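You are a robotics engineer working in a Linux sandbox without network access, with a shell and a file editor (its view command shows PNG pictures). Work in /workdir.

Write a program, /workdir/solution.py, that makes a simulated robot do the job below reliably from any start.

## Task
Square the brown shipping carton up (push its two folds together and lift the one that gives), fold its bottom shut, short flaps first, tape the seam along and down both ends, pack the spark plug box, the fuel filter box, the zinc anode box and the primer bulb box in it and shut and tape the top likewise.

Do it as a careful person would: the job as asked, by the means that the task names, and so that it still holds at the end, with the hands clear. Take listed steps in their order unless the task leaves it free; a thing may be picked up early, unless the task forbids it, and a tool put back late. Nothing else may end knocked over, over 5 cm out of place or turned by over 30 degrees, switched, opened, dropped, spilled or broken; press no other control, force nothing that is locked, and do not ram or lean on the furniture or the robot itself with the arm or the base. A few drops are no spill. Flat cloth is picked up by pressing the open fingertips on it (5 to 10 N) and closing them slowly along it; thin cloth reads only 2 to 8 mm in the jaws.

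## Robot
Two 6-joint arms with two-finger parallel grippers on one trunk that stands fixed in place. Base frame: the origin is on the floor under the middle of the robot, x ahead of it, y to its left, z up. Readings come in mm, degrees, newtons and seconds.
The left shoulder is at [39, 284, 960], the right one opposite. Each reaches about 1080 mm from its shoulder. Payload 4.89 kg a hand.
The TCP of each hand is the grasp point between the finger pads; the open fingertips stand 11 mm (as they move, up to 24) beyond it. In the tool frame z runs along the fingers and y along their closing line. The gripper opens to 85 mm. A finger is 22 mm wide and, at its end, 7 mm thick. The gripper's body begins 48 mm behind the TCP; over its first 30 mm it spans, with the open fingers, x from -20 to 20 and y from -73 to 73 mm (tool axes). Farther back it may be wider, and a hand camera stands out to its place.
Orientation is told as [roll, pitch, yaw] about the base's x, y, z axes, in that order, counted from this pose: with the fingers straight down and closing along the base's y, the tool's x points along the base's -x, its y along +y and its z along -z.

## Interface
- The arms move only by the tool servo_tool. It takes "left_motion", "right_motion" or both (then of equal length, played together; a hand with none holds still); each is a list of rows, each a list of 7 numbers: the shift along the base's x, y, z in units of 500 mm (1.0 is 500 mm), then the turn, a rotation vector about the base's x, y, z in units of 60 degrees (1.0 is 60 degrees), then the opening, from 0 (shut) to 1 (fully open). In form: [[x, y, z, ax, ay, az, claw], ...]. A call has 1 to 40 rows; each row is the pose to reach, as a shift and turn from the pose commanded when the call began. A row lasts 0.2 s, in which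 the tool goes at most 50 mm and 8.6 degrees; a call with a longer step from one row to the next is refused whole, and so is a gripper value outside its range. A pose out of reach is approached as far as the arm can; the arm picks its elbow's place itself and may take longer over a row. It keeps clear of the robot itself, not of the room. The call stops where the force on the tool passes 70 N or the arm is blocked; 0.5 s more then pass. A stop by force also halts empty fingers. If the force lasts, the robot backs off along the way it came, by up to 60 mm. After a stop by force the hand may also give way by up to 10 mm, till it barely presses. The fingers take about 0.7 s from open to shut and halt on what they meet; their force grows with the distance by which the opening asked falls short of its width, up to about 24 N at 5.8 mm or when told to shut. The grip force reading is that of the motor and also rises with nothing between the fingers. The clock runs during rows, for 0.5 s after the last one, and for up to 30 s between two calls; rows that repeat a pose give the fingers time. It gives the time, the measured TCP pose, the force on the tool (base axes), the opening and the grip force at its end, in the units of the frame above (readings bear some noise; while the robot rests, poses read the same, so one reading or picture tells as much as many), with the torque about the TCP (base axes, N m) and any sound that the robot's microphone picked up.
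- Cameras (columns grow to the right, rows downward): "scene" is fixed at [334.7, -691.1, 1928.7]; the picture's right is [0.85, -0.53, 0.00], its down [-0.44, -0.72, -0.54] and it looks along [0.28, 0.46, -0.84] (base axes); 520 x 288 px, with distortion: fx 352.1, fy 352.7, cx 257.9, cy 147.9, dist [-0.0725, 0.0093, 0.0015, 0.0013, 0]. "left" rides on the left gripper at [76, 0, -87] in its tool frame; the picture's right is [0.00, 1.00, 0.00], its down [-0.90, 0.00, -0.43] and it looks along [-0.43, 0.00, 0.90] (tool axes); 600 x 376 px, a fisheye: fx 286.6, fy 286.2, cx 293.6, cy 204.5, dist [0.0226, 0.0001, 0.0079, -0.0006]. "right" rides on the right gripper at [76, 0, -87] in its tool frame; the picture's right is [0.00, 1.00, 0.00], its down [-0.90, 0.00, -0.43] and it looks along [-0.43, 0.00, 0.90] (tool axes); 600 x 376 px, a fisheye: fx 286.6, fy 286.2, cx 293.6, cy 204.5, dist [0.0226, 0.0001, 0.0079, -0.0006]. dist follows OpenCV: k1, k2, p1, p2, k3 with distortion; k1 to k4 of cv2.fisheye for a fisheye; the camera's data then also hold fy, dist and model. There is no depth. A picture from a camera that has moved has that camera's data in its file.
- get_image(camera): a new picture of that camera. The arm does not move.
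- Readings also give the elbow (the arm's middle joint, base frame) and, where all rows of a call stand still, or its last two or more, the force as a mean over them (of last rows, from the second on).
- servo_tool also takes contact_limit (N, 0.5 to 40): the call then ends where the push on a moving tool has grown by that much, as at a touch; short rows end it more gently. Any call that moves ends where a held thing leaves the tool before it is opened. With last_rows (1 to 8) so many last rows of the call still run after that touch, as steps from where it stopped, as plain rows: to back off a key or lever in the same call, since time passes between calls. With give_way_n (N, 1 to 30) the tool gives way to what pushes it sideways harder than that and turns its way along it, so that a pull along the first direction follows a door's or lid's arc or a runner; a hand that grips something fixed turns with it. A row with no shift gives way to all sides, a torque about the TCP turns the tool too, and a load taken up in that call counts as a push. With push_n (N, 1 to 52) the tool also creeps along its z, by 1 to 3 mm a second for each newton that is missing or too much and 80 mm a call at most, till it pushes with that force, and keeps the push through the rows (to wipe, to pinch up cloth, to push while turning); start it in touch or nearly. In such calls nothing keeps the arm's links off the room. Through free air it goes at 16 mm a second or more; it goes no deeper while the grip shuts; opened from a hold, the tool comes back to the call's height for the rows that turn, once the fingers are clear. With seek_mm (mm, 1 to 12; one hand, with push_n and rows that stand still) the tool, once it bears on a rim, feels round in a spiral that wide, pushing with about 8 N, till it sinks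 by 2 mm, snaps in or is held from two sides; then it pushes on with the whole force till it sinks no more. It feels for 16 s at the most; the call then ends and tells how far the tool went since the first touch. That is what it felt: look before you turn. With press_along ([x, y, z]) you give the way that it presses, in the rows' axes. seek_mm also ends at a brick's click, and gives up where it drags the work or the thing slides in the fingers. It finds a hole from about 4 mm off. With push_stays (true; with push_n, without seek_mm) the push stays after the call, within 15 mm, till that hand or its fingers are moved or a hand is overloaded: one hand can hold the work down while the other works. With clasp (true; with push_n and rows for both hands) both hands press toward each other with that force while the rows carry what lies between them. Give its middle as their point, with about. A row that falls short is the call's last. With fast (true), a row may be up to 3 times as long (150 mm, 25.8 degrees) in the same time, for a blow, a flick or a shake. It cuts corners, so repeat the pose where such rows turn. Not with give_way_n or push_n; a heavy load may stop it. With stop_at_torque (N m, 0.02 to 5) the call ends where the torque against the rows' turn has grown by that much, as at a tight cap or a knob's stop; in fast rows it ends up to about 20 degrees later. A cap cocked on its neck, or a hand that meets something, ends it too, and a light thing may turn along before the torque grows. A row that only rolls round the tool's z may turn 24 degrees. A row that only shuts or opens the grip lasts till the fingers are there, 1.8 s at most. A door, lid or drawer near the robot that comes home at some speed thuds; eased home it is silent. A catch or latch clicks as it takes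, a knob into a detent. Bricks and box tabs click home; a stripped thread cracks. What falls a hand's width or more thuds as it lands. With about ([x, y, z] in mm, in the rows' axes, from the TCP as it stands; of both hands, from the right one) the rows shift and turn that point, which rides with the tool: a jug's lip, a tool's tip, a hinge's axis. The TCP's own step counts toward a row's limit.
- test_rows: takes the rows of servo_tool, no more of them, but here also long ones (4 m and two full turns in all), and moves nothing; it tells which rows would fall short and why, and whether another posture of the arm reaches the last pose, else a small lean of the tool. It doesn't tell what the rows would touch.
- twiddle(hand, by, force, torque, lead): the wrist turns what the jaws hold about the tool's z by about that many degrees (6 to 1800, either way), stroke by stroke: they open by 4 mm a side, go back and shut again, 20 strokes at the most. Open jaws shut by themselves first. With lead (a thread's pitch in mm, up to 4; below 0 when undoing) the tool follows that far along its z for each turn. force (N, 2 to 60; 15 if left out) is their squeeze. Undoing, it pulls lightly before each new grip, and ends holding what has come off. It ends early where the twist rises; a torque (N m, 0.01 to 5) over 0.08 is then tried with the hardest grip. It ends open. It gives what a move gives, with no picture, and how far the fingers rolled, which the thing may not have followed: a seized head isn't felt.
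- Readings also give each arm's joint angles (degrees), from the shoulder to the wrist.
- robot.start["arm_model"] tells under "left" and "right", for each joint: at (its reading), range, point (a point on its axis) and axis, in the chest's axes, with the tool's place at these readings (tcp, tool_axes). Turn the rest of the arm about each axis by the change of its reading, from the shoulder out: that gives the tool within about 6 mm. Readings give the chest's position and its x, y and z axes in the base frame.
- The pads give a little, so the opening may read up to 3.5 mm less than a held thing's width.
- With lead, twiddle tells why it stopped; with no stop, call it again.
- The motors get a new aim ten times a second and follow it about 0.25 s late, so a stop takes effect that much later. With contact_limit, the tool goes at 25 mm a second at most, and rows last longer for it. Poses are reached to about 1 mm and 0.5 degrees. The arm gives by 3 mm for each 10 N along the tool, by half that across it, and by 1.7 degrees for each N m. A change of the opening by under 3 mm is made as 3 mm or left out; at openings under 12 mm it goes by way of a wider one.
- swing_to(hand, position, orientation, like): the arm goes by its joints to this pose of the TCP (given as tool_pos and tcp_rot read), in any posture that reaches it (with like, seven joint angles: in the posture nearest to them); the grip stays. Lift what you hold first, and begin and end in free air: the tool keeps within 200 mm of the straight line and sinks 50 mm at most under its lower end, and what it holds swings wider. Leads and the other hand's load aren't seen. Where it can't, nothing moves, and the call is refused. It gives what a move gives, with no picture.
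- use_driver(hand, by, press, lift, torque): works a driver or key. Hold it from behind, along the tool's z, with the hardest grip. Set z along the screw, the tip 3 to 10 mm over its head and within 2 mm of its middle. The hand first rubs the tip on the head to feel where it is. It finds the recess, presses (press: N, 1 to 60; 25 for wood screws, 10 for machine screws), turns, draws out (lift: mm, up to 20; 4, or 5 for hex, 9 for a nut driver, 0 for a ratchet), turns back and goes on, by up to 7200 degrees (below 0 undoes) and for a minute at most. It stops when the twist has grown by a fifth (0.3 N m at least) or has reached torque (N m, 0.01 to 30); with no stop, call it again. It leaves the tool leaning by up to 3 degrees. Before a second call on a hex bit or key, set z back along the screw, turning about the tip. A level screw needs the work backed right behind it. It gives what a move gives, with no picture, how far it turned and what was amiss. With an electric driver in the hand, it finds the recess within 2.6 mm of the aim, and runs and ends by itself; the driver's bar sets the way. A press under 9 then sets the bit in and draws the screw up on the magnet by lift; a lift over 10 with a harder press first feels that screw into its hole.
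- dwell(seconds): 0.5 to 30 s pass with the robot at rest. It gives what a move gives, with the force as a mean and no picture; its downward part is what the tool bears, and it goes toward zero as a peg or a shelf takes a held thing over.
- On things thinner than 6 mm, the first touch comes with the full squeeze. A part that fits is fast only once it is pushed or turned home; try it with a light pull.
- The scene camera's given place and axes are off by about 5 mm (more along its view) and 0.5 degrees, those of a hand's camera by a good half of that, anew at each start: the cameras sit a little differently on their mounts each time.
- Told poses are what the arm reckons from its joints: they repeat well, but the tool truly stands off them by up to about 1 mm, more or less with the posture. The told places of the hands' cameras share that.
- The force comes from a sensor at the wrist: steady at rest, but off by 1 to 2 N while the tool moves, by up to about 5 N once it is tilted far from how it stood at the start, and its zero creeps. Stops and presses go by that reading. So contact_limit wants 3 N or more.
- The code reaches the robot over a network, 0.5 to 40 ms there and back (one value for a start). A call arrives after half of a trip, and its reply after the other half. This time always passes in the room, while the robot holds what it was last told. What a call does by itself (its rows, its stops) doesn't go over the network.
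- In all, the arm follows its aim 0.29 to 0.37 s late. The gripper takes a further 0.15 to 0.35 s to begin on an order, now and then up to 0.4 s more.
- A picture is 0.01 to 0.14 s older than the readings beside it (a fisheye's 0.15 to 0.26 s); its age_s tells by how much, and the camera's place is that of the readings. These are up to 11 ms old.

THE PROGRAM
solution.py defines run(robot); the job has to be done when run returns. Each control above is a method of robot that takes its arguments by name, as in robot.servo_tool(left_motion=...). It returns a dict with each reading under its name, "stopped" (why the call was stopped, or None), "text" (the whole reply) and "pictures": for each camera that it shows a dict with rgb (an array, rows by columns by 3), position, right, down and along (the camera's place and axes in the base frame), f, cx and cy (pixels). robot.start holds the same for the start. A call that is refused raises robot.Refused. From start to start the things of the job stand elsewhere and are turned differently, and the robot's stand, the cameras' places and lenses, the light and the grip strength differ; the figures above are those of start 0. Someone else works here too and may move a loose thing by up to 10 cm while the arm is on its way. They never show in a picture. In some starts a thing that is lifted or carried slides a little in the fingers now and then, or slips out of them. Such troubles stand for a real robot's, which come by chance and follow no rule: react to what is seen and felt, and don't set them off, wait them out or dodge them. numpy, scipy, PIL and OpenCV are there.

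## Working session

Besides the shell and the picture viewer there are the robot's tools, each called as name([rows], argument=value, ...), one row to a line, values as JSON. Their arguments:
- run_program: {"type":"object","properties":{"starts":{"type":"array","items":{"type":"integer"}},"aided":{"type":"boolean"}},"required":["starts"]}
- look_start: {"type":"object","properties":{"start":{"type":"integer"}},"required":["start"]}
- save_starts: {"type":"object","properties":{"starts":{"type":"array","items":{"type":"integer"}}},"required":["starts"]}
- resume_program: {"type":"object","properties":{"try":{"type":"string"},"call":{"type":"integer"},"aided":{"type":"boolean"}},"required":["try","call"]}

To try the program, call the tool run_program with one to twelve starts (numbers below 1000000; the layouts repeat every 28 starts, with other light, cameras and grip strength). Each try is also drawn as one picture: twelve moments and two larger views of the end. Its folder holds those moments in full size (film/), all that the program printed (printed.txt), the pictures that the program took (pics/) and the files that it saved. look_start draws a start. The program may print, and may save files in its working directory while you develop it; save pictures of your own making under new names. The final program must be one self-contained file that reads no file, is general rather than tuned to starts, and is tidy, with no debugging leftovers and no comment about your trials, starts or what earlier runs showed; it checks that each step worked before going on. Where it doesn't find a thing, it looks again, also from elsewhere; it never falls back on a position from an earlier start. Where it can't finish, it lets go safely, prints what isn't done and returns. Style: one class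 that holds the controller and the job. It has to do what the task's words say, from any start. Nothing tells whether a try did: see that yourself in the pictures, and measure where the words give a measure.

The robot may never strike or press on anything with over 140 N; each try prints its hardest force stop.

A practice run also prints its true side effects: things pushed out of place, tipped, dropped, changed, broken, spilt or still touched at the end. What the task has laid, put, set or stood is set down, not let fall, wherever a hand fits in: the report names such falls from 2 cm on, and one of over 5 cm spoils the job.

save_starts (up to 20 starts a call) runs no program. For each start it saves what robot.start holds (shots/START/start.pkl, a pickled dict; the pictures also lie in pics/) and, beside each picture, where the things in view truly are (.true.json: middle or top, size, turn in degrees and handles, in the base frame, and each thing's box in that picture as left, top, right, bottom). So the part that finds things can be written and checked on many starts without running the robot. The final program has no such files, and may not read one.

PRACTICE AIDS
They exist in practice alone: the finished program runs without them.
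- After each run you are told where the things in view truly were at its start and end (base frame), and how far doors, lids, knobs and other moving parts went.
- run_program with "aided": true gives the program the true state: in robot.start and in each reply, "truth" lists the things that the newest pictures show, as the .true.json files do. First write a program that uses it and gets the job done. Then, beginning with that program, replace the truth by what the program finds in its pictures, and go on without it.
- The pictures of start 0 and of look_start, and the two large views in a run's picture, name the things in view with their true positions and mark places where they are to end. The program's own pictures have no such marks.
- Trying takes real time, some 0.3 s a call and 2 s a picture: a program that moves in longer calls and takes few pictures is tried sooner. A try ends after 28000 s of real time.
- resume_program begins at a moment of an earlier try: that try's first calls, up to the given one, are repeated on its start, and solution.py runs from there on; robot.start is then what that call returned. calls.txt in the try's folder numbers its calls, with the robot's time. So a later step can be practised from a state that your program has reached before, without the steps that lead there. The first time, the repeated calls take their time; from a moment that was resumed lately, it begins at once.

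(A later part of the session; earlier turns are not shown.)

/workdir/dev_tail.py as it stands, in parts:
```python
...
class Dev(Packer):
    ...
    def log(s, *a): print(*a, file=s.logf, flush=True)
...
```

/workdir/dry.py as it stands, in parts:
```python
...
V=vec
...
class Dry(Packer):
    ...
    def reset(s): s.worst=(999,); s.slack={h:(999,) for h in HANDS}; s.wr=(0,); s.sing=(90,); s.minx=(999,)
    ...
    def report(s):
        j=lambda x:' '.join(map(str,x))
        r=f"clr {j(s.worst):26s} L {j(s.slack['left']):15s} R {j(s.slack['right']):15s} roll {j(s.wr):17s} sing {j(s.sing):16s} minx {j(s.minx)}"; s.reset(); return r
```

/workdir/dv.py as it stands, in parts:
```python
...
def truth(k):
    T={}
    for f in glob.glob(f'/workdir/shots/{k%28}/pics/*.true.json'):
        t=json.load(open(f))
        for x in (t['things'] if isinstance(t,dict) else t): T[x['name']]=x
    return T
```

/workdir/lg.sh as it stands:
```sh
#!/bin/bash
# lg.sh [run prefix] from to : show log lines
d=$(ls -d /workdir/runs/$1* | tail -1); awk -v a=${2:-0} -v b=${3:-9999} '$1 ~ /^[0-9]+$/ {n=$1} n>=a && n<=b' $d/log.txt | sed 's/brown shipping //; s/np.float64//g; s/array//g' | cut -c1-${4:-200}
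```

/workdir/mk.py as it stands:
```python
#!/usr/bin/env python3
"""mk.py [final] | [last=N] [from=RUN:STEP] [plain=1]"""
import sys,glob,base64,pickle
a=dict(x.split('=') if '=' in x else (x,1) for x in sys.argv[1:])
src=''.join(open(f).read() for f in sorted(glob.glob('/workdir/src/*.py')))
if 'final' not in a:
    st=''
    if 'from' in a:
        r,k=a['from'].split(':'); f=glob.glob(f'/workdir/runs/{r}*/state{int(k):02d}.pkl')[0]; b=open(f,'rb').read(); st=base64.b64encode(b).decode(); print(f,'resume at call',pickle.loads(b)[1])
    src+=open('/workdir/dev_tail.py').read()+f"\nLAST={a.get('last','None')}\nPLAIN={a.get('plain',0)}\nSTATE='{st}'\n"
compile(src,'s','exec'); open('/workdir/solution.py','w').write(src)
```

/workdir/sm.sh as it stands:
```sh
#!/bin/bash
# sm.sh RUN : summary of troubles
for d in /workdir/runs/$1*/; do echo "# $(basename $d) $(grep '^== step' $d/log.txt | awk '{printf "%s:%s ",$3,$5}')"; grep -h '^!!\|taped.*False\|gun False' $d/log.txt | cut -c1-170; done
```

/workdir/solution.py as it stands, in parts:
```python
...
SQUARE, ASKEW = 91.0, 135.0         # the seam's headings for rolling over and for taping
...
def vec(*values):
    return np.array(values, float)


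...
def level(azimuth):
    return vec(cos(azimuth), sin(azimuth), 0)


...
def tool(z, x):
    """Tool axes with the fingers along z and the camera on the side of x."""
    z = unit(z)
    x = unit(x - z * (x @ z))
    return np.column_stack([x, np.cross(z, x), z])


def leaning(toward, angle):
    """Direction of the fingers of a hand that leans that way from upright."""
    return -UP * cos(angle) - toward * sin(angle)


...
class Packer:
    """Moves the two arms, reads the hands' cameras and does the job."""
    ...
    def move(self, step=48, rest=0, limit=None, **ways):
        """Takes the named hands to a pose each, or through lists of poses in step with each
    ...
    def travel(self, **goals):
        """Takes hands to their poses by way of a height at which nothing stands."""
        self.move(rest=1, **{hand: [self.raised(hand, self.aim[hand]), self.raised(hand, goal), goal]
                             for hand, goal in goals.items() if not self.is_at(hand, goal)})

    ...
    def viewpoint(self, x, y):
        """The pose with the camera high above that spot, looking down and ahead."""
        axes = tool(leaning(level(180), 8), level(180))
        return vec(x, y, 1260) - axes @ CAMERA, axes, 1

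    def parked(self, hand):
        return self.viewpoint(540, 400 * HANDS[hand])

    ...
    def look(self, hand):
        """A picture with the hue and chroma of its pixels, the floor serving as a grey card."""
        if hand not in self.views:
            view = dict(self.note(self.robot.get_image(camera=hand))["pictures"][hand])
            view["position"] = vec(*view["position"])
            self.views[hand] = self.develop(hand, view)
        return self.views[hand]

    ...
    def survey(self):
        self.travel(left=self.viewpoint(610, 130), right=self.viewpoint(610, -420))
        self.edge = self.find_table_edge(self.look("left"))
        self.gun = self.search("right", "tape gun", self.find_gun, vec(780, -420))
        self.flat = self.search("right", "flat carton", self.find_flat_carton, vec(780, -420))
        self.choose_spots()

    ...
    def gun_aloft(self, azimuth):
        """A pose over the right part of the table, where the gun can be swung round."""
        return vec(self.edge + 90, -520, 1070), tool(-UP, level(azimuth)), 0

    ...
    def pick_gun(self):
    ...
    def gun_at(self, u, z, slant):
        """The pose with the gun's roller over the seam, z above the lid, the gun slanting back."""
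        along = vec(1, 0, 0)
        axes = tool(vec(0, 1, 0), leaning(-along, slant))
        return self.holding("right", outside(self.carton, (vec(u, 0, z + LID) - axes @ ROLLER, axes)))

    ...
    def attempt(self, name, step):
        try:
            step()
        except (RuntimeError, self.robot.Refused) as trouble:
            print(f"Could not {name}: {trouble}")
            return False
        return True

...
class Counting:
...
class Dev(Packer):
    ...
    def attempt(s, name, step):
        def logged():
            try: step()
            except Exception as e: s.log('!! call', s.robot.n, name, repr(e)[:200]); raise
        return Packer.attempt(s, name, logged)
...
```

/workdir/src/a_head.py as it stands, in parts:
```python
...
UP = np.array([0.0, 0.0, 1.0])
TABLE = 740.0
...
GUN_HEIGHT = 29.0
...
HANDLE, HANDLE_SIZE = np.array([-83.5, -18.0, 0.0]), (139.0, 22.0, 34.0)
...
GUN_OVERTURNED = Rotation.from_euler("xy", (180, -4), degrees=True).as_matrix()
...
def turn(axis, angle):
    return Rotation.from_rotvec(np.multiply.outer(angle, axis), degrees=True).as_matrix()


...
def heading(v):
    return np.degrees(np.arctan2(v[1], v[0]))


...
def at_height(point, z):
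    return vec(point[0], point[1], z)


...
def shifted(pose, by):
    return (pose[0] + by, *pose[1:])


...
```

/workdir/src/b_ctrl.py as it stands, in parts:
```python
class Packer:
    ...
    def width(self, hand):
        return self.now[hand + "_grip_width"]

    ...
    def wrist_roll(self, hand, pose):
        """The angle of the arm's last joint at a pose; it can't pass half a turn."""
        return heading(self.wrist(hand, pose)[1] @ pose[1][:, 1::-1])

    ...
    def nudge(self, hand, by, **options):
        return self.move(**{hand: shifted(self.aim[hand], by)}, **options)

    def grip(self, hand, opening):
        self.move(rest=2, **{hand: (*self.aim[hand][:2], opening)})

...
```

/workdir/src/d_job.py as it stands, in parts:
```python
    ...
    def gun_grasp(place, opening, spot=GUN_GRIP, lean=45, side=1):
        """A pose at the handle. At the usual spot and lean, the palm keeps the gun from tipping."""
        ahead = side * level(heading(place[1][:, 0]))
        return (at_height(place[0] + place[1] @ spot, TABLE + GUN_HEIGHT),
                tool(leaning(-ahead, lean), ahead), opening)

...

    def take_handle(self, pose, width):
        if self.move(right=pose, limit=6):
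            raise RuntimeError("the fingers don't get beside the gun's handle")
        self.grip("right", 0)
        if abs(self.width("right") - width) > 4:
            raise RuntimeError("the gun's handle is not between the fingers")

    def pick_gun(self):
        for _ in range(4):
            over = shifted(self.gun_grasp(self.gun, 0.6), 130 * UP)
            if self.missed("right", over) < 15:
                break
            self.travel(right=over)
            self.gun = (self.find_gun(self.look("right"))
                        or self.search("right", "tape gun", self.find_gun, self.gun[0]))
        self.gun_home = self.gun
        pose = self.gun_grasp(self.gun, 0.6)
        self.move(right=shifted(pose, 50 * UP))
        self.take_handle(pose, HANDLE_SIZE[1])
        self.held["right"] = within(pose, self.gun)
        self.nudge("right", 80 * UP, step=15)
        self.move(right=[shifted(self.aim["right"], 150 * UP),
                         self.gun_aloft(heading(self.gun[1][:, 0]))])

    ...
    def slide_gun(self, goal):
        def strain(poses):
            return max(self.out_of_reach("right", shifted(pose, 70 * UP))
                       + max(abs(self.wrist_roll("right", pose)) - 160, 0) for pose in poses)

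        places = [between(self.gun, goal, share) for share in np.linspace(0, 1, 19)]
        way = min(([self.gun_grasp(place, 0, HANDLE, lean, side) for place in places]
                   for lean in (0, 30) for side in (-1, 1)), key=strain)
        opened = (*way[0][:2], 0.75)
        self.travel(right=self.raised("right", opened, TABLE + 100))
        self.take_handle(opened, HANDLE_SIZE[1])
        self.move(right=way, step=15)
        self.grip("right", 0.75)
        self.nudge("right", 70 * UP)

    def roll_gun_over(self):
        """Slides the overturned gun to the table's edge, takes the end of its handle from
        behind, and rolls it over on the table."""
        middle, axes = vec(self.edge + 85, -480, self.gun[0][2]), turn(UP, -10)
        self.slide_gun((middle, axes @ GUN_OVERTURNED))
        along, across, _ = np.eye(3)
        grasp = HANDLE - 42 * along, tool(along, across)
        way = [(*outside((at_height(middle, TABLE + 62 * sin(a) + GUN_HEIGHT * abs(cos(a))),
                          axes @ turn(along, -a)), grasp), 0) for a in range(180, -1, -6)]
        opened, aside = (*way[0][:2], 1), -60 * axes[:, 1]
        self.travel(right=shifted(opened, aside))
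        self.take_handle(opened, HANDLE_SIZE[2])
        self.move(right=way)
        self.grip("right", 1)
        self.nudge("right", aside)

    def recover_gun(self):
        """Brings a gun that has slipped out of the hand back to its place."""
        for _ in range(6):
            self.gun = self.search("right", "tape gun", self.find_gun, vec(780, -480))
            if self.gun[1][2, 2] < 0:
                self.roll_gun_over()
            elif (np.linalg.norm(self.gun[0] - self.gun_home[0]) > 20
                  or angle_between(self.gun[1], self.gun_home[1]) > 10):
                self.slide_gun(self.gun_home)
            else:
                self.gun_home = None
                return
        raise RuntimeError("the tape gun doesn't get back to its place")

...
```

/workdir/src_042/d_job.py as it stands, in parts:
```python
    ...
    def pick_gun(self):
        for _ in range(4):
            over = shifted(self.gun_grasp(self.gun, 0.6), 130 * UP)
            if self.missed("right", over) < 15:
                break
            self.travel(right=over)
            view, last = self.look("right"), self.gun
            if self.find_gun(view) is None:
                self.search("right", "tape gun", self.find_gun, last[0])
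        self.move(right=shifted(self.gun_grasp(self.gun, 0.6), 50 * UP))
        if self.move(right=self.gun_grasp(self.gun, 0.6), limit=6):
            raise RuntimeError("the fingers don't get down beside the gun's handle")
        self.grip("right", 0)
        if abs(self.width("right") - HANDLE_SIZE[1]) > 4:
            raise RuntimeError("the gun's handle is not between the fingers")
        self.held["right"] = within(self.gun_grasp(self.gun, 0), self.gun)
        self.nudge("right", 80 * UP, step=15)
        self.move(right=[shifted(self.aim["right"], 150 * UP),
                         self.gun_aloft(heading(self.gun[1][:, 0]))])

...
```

View /workdir/runs/043_start21/film.png

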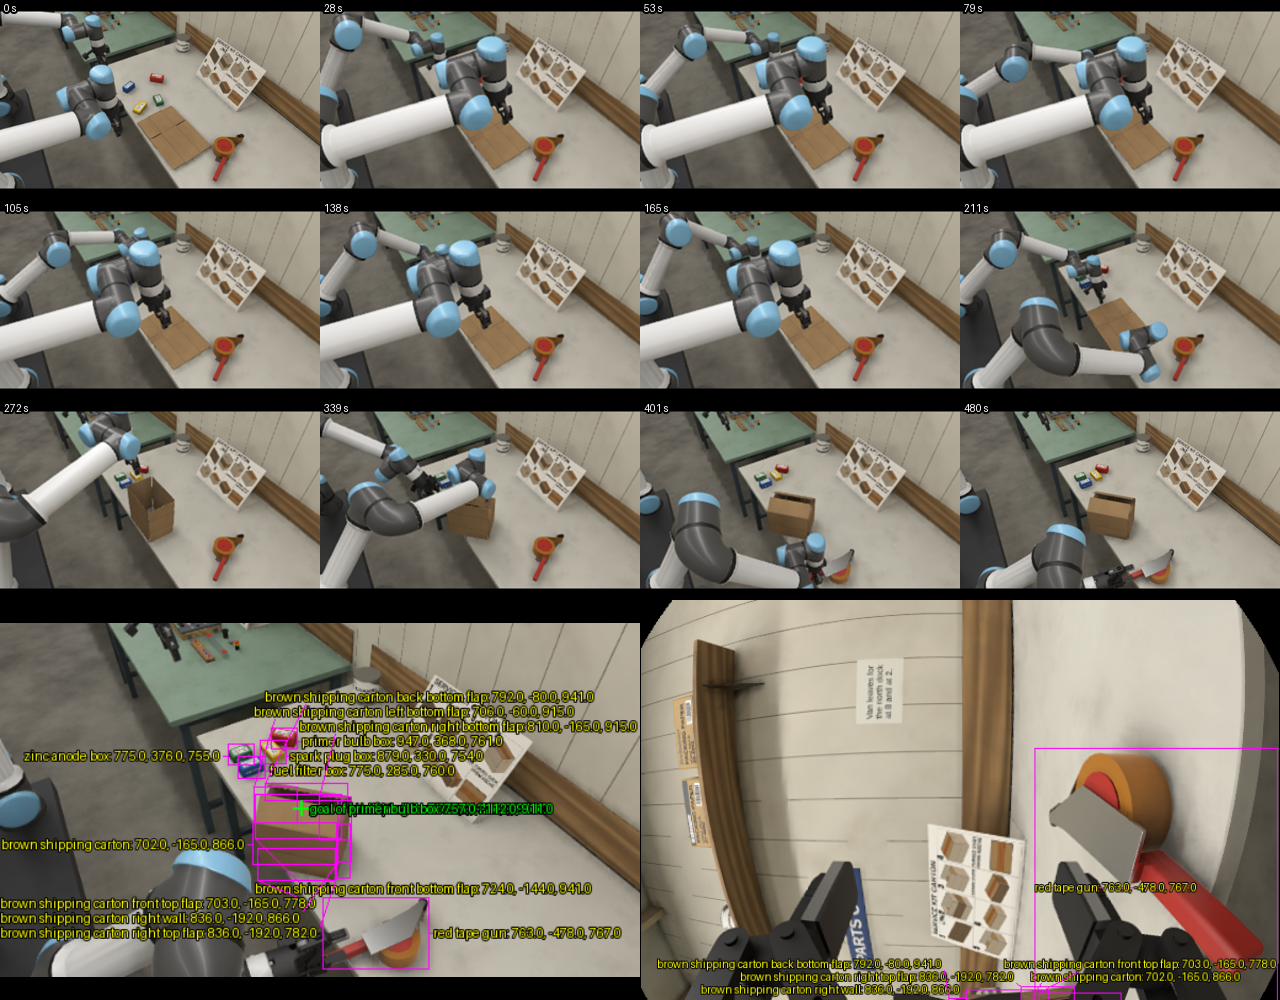

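```bash
cd /workdir; cat > exp_tail.py <<'E'

def rows_to(s, hand, poses):
    start, axes, _ = s.aim[hand]
    return [[*((p - start) / 500).tolist(), *(Rotation.from_matrix(t @ axes.T).as_rotvec(degrees=True) / 60).tolist(), 1.0] for p, t, o in poses]
def run(robot):
    s = Packer(robot)
    print(robot.start['arm_model']['right']['range'])
    s.travel(right=s.parked('right'), left=s.parked('left'))
    for az, x, y, cam, lean in ((-10, 631, -520, -1, 90), (-10, 631, -520, 1, 90), (-10, 631, -520, -1, 70), (-35, 631, -520, -1, 90), (20, 631, -450, -1, 90), (-10, 631, -520, -1, 55)):
        ahead = level(az); Q = tool(leaning(-ahead, lean), cam * level(az + 90))
        s.move(right=(vec(x, y, 1100), Q, 1))
        o = robot.test_rows(right_motion=rows_to(s, 'right', [(vec(x, y, z), Q, 1) for z in range(1070, 760, -30)]))
        print(az, x, y, cam, lean, s.now['right_joint angles'], o['text'][:420].replace('\n', ' '))
        s.move(right=s.parked('right'))
E
cat src/[a-d]*.py exp_tail.py > solution.py
```

```text
(no output)
```

run_program(starts=[21], aided=true)

```text
start 21: the program ran to its end; ended at 45 s after 19 calls; force stops 0; side effects: none; picture: runs/044_start21/film.png
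truly, at the start (base frame, mm): brown shipping carton middle [818.0, -153.0, 742.0], turned -87.0 degrees; spark plug box middle [758.0, 38.0, 754.0], turned 30.0 degrees; brown shipping carton inside top [774.0, -155.0, 818.0], turned -87.0 degrees; fuel filter box middle [778.0, 239.0, 760.0], turned -159.0 degrees; zinc anode box middle [887.0, 34.0, 755.0], turned -101.0 degrees; primer bulb box middle [986.0, 220.0, 761.0], turned 133.0 degrees; brown shipping carton back bottom flap middle [737.0, -307.0, 751.0], turned to 0.0 degrees (shut 90.0, open 0.0); brown shipping carton front bottom flap middle [730.0, -157.0, 742.0], turned to 0.0 degrees (shut 90.0, open 0.0); brown shipping carton left bottom flap middle [732.0, -122.0, 748.0], turned to 0.0 degrees (shut 90.0, open 0.0); brown shipping carton back wall middle [825.0, -302.0, 751.0], turned to 178.0 degrees (shut 90.0, open 0.0); brown shipping carton left wall middle [817.0, -118.0, 748.0], turned to 2.0 degrees (shut 90.0, open 0.0)
truly, at the end (base frame, mm): brown shipping carton middle [818.0, -153.0, 742.0], turned -87.0 degrees; spark plug box middle [758.0, 38.0, 754.0], turned 30.0 degrees; brown shipping carton inside top [774.0, -155.0, 818.0], turned -87.0 degrees; fuel filter box middle [778.0, 239.0, 760.0], turned -159.0 degrees; zinc anode box middle [887.0, 34.0, 755.0], turned -101.0 degrees; primer bulb box middle [986.0, 220.0, 761.0], turned 133.0 degrees
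truly, parts that move: brown shipping carton back bottom flap turns from 90 (shut) to 0 (open) degrees: 0 at the start, 0 to 0 on the way, 0 at the end; brown shipping carton front bottom flap turns from 90 (shut) to 0 (open) degrees: 0 at the start, 0 to 0 on the way, 0 at the end; brown shipping carton left bottom flap turns from 90 (shut) to 0 (open) degrees: 0 at the start, 0 to 0 on the way, 0 at the end; brown shipping carton back wall turns from 90 (shut) to 0 (open) degrees: 178 at the start, 178 to 178 on the way, 178 at the end; brown shipping carton left wall turns from 90 (shut) to 0 (open) degrees: 2 at the start, 2 to 2 on the way, 2 at the end
[[-170.0, 170.0], [-95.0, 112.0], [0.0, 0.0], [2.0, 164.0], [-66.0, 273.0], [-170.0, 170.0], [-175.0, 175.0]]
-10 631 -520 -1 90 [-33.3, 20.6, 0.0, 135.3, 245.9, 66.8, -90.1] right hand would fall short: row 6, 7, 8, 9, 10, 11 (row 6: joint 4 at its end (1 is at the shoulder); short by 11.0 mm and 0.0 degrees; another posture of the arm reaches the last pose)
-10 631 -520 1 90 [-33.4, 20.5, 0.0, 135.3, 245.9, 66.4, 90.1] right hand would fall short: row 6, 7, 8, 9, 10, 11 (row 6: joint 4 at its end (1 is at the shoulder); short by 11.0 mm and 0.0 degrees; another posture of the arm reaches the last pose)
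-10 631 -520 -1 70 [-32.1, 4.0, 0.0, 134.5, 207.1, 69.5, -98.2] every row is in reach
-35 631 -520 -1 90 [-14.9, 23.6, 0.0, 129.1, 242.3, 110.4, -89.9] right hand would fall short: row 8, 9, 10, 11 (row 8: joint 4 at its end (1 is at the shoulder); short by 11.0 mm and 0.0 degrees; another posture of the arm reaches the last pose)
20 631 -450 -1 90 [-39.8, 22.5, 0.0, 131.5, 244.0, 30.5, -90.3] right hand would fall short: row 8, 9, 10, 11 (row 8: joint 4 at its end (1 is at the shoulder); short by 21.0 mm and 1.0 degrees; another posture of the arm reaches the last pose)
-10 631 -520 -1 55 [-30.4, -3.2, 0.0, 128.1, 178.0, 73.4, -102.2] every row is in reach
```

```bash
cd /workdir; python3 - <<'E'
D='src/d_job.py'; s=open(D).read()
i=s.index('    def roll_gun_over'); j=s.index('    def recover_gun')
s=s[:i]+'''    def roll_gun_over(self):
        """Lifts the end of the handle until the gun, pivoting between the pads, is in line with
        the hand, and rolls it over on its head."""
        place = vec(self.edge + 200, -540, self.gun[0][2]), turn(UP, -30) @ GUN_OVERTURNED

        def at_end(opening, lean, side, lift=0):
            return shifted(self.gun_grasp(place, opening, HANDLE - (50, 0, 0), lean, side), lift * UP)

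        self.slide_gun(place)
        self.travel(right=at_end(0.75, 40, 1, 70))
        self.take_handle(at_end(0.75, 40, 1))
        self.move(right=[at_end(0, 65, 1, 118), at_end(0, 65, -1, 118), at_end(0, 40, -1, 10)],
                  step=12)
        self.grip("right", 0.75)
        self.nudge("right", 70 * UP)

'''+s[j:]
s=s.replace('''        ahead = side * level(heading(place[1][:, 0]))
        return (at_height(place[0] + place[1] @ spot, TABLE + GUN_HEIGHT),
                tool(leaning(-ahead, lean), ahead), opening)''','''        ahead = level(heading(place[1][:, 0]))
        return (at_height(place[0] + place[1] @ spot, TABLE + GUN_HEIGHT),
                tool(leaning(-ahead, lean), side * ahead), opening)''')
s=s.replace("self.gun_grasp(place, 0, HANDLE, lean, side) for","self.gun_grasp(place, 0, HANDLE, side * lean, side) for")
s=s.replace("def take_handle(self, pose, width):","def take_handle(self, pose):").replace('abs(self.width("right") - width) > 4','abs(self.width("right") - HANDLE_SIZE[1]) > 4').replace(", HANDLE_SIZE[1])\n",")\n")
open(D,'w').write(s)
E
grep -n "take_handle" src/d_job.py; cat > t25.py <<'E'
from dry import *
for edge in (575,650,726):
    s=Dry(); s.edge=edge; s.travel(left=s.parked('left'),right=s.parked('right')); s.reset()
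    s.gun=(V(edge+230,-500,767),turn(UP,100)@GUN_OVERTURNED); log=[]
    send=s.send
    def sp(rows,limit):
        log.append([round(s.wrist_roll('right',r['right'])) for r in rows[::6]+rows[-1:]]); return send(rows,limit)
    s.send=sp; s.roll_gun_over(); print(edge,s.report()); print(log[-5:])
E
python3 t25.py; ./mk.py from=042_start21:5 last=6
```

```text
412:    def take_handle(self, pose):
430:        self.take_handle(pose)
467:        self.take_handle(opened)
482:        self.take_handle(at_end(0.75, 40, 1))
575 clr 410 sh sh roll_:1086       L 203 roll_:1084  R 105 slide:1069  roll 170 r roll_:1086  sing 71 r roll_:1086  minx 415 r roll_:1086
[[-166, -166], [-166, -169, -147, -100, -53, -6, 12, 14], [14, 14], [14, 14], [14, 14]]
650 clr 409 sh sh roll_:1086       L 203 roll_:1084  R 41 slide:1069   roll 169 r roll_:1086  sing 70 r roll_:1086  minx 470 l roll_:1084
[[-164, -164], [-165, -168, -146, -99, -53, -6, 13, 15], [15, 16], [16, 16], [16, 16]]
726 clr 409 sh sh roll_:1086       L 203 roll_:1084  R 12 slide:1069   roll 169 r roll_:1086  sing 69 r roll_:1086  minx 470 l roll_:1084
[[-163, -163], [-164, -167, -146, -99, -52, -5, 14, 16], [16, 17], [17, 17], [17, 17]]
/workdir/runs/042_start21/state05.pkl resume at call 127
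```

resume_program(try="042_start21", call=127, aided=true)

```text
start 21: the program ran to its end; ended at 481 s after 88 calls; force stops 0; side effects: none; picture: runs/045_start21/film.png
truly, at the start (base frame, mm): brown shipping carton middle [818.0, -153.0, 742.0], turned -87.0 degrees; spark plug box middle [758.0, 38.0, 754.0], turned 30.0 degrees; brown shipping carton inside top [774.0, -155.0, 818.0], turned -87.0 degrees; fuel filter box middle [778.0, 239.0, 760.0], turned -159.0 degrees; zinc anode box middle [887.0, 34.0, 755.0], turned -101.0 degrees; primer bulb box middle [986.0, 220.0, 761.0], turned 133.0 degrees; brown shipping carton back bottom flap middle [737.0, -307.0, 751.0], turned to 0.0 degrees (shut 90.0, open 0.0); brown shipping carton front bottom flap middle [730.0, -157.0, 742.0], turned to 0.0 degrees (shut 90.0, open 0.0); brown shipping carton left bottom flap middle [732.0, -122.0, 748.0], turned to 0.0 degrees (shut 90.0, open 0.0); brown shipping carton back wall middle [825.0, -302.0, 751.0], turned to 178.0 degrees (shut 90.0, open 0.0); brown shipping carton left wall middle [817.0, -118.0, 748.0], turned to 2.0 degrees (shut 90.0, open 0.0)
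truly, at the end (base frame, mm): brown shipping carton middle [703.0, -167.0, 866.0], turned -44.0 degrees; spark plug box middle [879.0, 330.0, 754.0], turned -88.0 degrees; brown shipping carton inside top [756.0, -112.0, 911.0], turned -44.0 degrees; fuel filter box middle [775.0, 285.0, 760.0], turned 0.0 degrees; zinc anode box middle [775.0, 376.0, 755.0], turned 0.0 degrees; primer bulb box middle [947.0, 368.0, 761.0], turned 133.0 degrees; brown shipping carton right bottom flap middle [810.0, -164.0, 913.0], turned to 89.7 degrees (shut 90.0, open 0.0); brown shipping carton left bottom flap middle [704.0, -62.0, 913.0], turned to 89.7 degrees (shut 90.0, open 0.0); brown shipping carton right wall middle [837.0, -191.0, 866.0], turned to 88.9 degrees (shut 90.0, open 0.0); brown shipping carton left wall middle [677.0, -35.0, 866.0], turned to 88.9 degrees (shut 90.0, open 0.0); brown shipping carton back bottom flap middle [785.0, -86.0, 917.0], turned to 90.0 degrees (shut 90.0, open 0.0); brown shipping carton front bottom flap middle [729.0, -140.0, 917.0], turned to 90.0 degrees (shut 90.0, open 0.0); brown shipping carton back wall middle [812.0, -59.0, 866.0], turned to 91.1 degrees (shut 90.0, open 0.0); brown shipping carton right top flap middle [837.0, -191.0, 782.0], turned to -0.0 degrees (shut 90.0, open 0.0); brown shipping carton left top flap middle [677.0, -35.0, 782.0], turned to 0.3 degrees (shut 90.0, open 0.0); brown shipping carton front top flap middle [703.0, -167.0, 778.0], turned to 0.3 degrees (shut 90.0, open 0.0)
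truly, parts that move: brown shipping carton back bottom flap turns from 90 (shut) to 0 (open) degrees: 0 at the start, -0.2 to 90.3 on the way, 90 at the end; brown shipping carton front bottom flap turns from 90 (shut) to 0 (open) degrees: 0 at the start, 0 to 90.2 on the way, 90 at the end; brown shipping carton left bottom flap turns from 90 (shut) to 0 (open) degrees: 0 at the start, 0 to 93.6 on the way, 89.7 at the end; brown shipping carton back wall turns from 90 (shut) to 0 (open) degrees: 178 at the start, 90.9 to 178 on the way, 91.1 at the end; brown shipping carton left wall turns from 90 (shut) to 0 (open) degrees: 2 at the start, 2 to 89.1 on the way, 88.9 at the end; brown shipping carton right bottom flap turns from 90 (shut) to 0 (open) degrees: -0.1 at the start, -0.1 to 93.9 on the way, 89.7 at the end; brown shipping carton right wall turns from 90 (shut) to 0 (open) degrees: 88.4 at the start, 88.4 to 89.1 on the way, 88.9 at the end; brown shipping carton left top flap turns from 90 (shut) to 0 (open) degrees: 0.4 at the start, 0.3 to 0.4 on the way, 0.3 at the end
calls 215 t 480.6 703,-167,866 -44.0 90 W89 B90,90,90,90 T0,-0,0,2
```

```bash
cd /workdir; ./sm.sh 045; ./lg.sh 045 174 200 112
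```

```text
# 045_start21 5:127 6:215 
174 t396 roll:1321>roll:1132 L 710,-68,942 F 3.6,-2.6,12.4 g49 R 894,-253,1105 F 2.3,1.3,-1.2 g22 | 701,-167,866
   roll [-98.  12.   0.  20.] at [-97.8   0.1  14.8] pe [2.5 6. ] F [-0.2 -0.2  4.5]
175 t397 roll:1321>roll:1132 L 710,-68,942 F 4.0,-3.2,12.2 g49 R 894,-253,1105 F 3.1,1.0,-0.5 g22 | 701,-167,866
   roll [-98.  12.   0.  20.] at [-97.4   0.3  14.5] pe [2.5 5.1] F [-1.  -0.6  5.2]
176 PIC ['left'] check_gun:1313>check_gun:1041
   gun True angle 0.7 middle [ 892.  -251.3 1046.8] tilt 90.1 [892.0, -250.0, 1046.0] 90
177 t399 roll:1321>roll:1132 L 710,-68,942 F 3.5,-3.4,12.5 g49 R 857,-217,1114 F 2.0,1.8,-0.6 g22 | 700,-167,867
   roll [-65.   12.    0.   14.3] at [-63.7   1.   14.8] pe [2.5 4.6] F [ 0.1 -0.2  5.1]
178 PIC ['left'] check_gun:1313>check_gun:1041
   gun True angle 0.7 middle [ 859.6 -219.5 1056. ] tilt 90.0 [859.0, -218.0, 1055.0] 90
179 t402 roll:1321>roll:1132 L 709,-68,942 F 1.9,-2.8,12.7 g49 R 816,-177,1122 F 2.2,1.6,-1.3 g22 | 700,-167,867
   roll [-30.   12.    0.    7.6] at [-27.7   1.1  14.9] pe [2.5 4.2] F [-0.4  0.   4.3]
180 t403 roll:1321>roll:1132 L 709,-68,942 F 2.4,-3.1,12.5 g49 R 816,-177,1122 F 2.5,1.8,1.0 g22 | 700,-167,867 
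   roll [-30.   12.    0.    7.6] at [-27.2   1.1  14.8] pe [2.5 3.6] F [-0.5 -0.3  6.6]
181 PIC ['left'] check_gun:1313>check_gun:1041
   gun True angle 0.5 middle [ 823.3 -183.5 1065. ] tilt 90.2 [823.0, -182.0, 1064.0] 90
182 t406 roll:1321>roll:1132 L 709,-68,942 F 1.6,-2.4,12.6 g49 R 769,-129,1128 F 1.7,1.7,-2.0 g22 | 700,-167,867
   roll [10. 12.  0.  0.] at [13.1  0.7 14.6] pe [2.5 3.8] F [-0.3  0.6  3.6]
183 t407 roll:1321>roll:1132 L 709,-68,942 F 2.1,-2.5,12.5 g49 R 769,-130,1128 F 1.9,1.7,-0.3 g22 | 700,-167,867
   roll [10. 12.  0.  0.] at [13.1  0.7 14.6] pe [2.5 3.1] F [-0.4  0.4  5.3]
184 t409 tape:1178>hold_aside:1117 L 719,-24,983 F 0.3,-1.0,-0.1 g48 R 769,-130,1128 F 2.2,1.6,-3.2 g22 | 701,-1
185 t410 tape:1178>hold_aside:1117 L 719,-24,983 F 0.3,-1.2,-0.3 g48 R 769,-129,1128 F 1.5,1.9,-1.7 g22 | 701,-1
186 t413 tape:1178>hold_aside:1117 L 769,-33,949 F -0.9,0.3,0.0 g0 R 769,-129,1128 F 2.6,1.9,-0.9 g22 | 701,-167
187 t415 tape:1178>hold_aside:1120 L 769,-33,943 F -1.8,0.2,4.1 g0 R 769,-129,1128 F 2.6,1.9,-1.0 g22 | 701,-167
188 t416 hold_aside:1121>press:427 L 769,-33,942 F -2.4,0.5,9.4 g0 R 769,-129,1128 F 2.4,2.3,-1.5 g22 | 701,-167
189 t417 hold_aside:1121>press:427 L 769,-33,942 F -2.7,0.6,12.1 g0 R 769,-129,1128 F 2.3,2.2,-1.6 g22 | 701,-16
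190 t419 roll:1321>roll:1132 L 769,-33,942 F -2.2,0.6,12.0 g0 R 696,-57,1128 F 2.5,1.4,0.3 g22 | 701,-167,866 -4
   roll [ 40.  12.   0. -20.] at [43.7  0.3 14.7] pe [2.5 3. ] F [-1.4  0.4  5. ]
191 t422 roll:1321>roll:1132 L 770,-33,942 F -2.1,0.6,12.2 g0 R 627,10,1100 F 3.0,1.8,2.6 g22 | 702,-166,866 -45
   roll [ 70.  12.   0. -40.] at [72.6  0.7 14.2] pe [2.5 2.7] F [-1.4 -0.6  7.4]
192 t424 roll:1321>roll:1132 L 770,-32,942 F -2.0,0.9,12.4 g0 R 568,69,1052 F 1.8,0.7,2.0 g22 | 702,-166,866 -45
   roll [100.  12.   0. -60.] at [104.7   0.3  12.7] pe [2.5 3.5] F [-0.8  0.2  7.8]
193 t426 roll:1321>roll:1132 L 770,-32,942 F -2.1,0.7,12.5 g0 R 554,83,1033 F 0.7,1.8,-5.1 g22 | 702,-166,866 -4
   roll [125.5 -22.   90.  -60. ] at [128.1  -0.1 -11.1] pe [8.5 5.6] F [0.8 0.2 0.7]
194 t428 roll:1321>roll:1132 L 770,-32,942 F -1.9,0.5,12.4 g0 R 556,81,1033 F -0.7,3.6,-4.9 g22 | 702,-166,866 -
   roll [125.5 -22.   90.  -60. ] at [126.4   0.2 -11.8] pe [5.1 5.6] F [ 3.  -0.1  0.9]
195 t429 roll:1321>roll:1132 L 770,-33,942 F -1.4,0.1,12.3 g0 R 557,81,1033 F -1.6,4.7,-4.6 g22 | 702,-166,866 -
   roll [125.5 -22.   90.  -60. ] at [125.4   0.  -12.5] pe [2.7 5.6] F [ 4.5 -0.2  1.2]
196 t430 roll:1321>roll:1132 L 770,-33,942 F -0.6,-0.4,12.0 g0 R 558,80,1033 F -2.2,5.7,-5.1 g22 | 702,-167,866 
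   roll [125.5 -22.   90.  -60. ] at [124.9  -0.4 -12.8] pe [1.4 5.6] F [ 5.6 -0.5  0.7]
197 t433 roll:1321>roll:1132 L 770,-33,942 F -0.5,-0.4,12.0 g0 R 558,79,1006 F -2.8,5.6,-4.2 g22 | 703,-167,866 
   roll [125.5 -50.   90.  -60. ] at [124.5  -0.1 -40.2] pe [1.  5.6] F [ 5.9 -0.   1.6]
198 t434 roll:1321>roll:1132 L 770,-33,942 F -0.4,-0.5,12.3 g0 R 567,71,1018 F -1.7,5.8,-5.8 g22 | 703,-167,866 
   roll [125.5 -50.   90.  -55. ] at [123.7  -1.1 -41. ] pe [1.  5.6] F [ 5.2 -0.7 -0.2]
199 t435 roll:1321>roll:1132 L 770,-33,942 F -0.8,-0.1,12.1 g0 R 576,61,1030 F -0.9,4.9,-5.9 g22 | 703,-167,866 
   roll [125.5 -50.   90.  -50. ] at [123.5   0.1 -40.8] pe [1.  5.6] F [ 3.8 -0.4 -0.6]
200 t437 roll:1321>roll:1132 L 770,-33,942 F -0.5,-0.1,12.2 g0 R 587,51,1041 F -2.0,5.6,-5.9 g22 | 703,-167,866 
   roll [125.5 -50.   90.  -45. ] at [122.7  -0.5 -40.6] pe [1.  5.6] F [ 5.   0.  -0.9]
```

```bash
cd /workdir; cat > exp_tail.py <<'E'

def run(robot):
    r = Counting(robot, 0); s = Dev(r); s.survey()
    rng = np.random.default_rng(int(s.edge))
    def t():
        s.travel(right=s.viewpoint(640, -500)); s.look('right'); g = s.truth.get('red tape gun', {}); return g.get('centre'), g.get('yaw'), g.get('tilt')
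    print('edge', s.edge, 'home', t())
    s.carton = vec(s.edge + 84, -115, 865), turn(UP, ASKEW)
    for k in range(4):
        s.pick_gun()
        if k == 1:
            s.move(right=s.gun_aloft(ASKEW + 100))
        if k in (2, 3):
            s.move(right=s.gun_aloft(ASKEW + 100)); s.move(right=(s.aim['right'][0] + (80, 0, -40 * k + 40), *s.gun_at(0, 0, (20, -30)[k - 2])[1:]))
        s.held.pop('right'); s.grip('right', 0.5); s.grip('right', 0.8); s.nudge('right', -30 * s.aim['right'][1][:, 2])
        a = t(); n = r.n
        ok = s.attempt('recover', s.recover_gun)
        print(k, n, a, ok, r.n, t())
        if not ok: break
E
./mk.py; cat exp_tail.py >> solution.py
```

```text
(no output)
```

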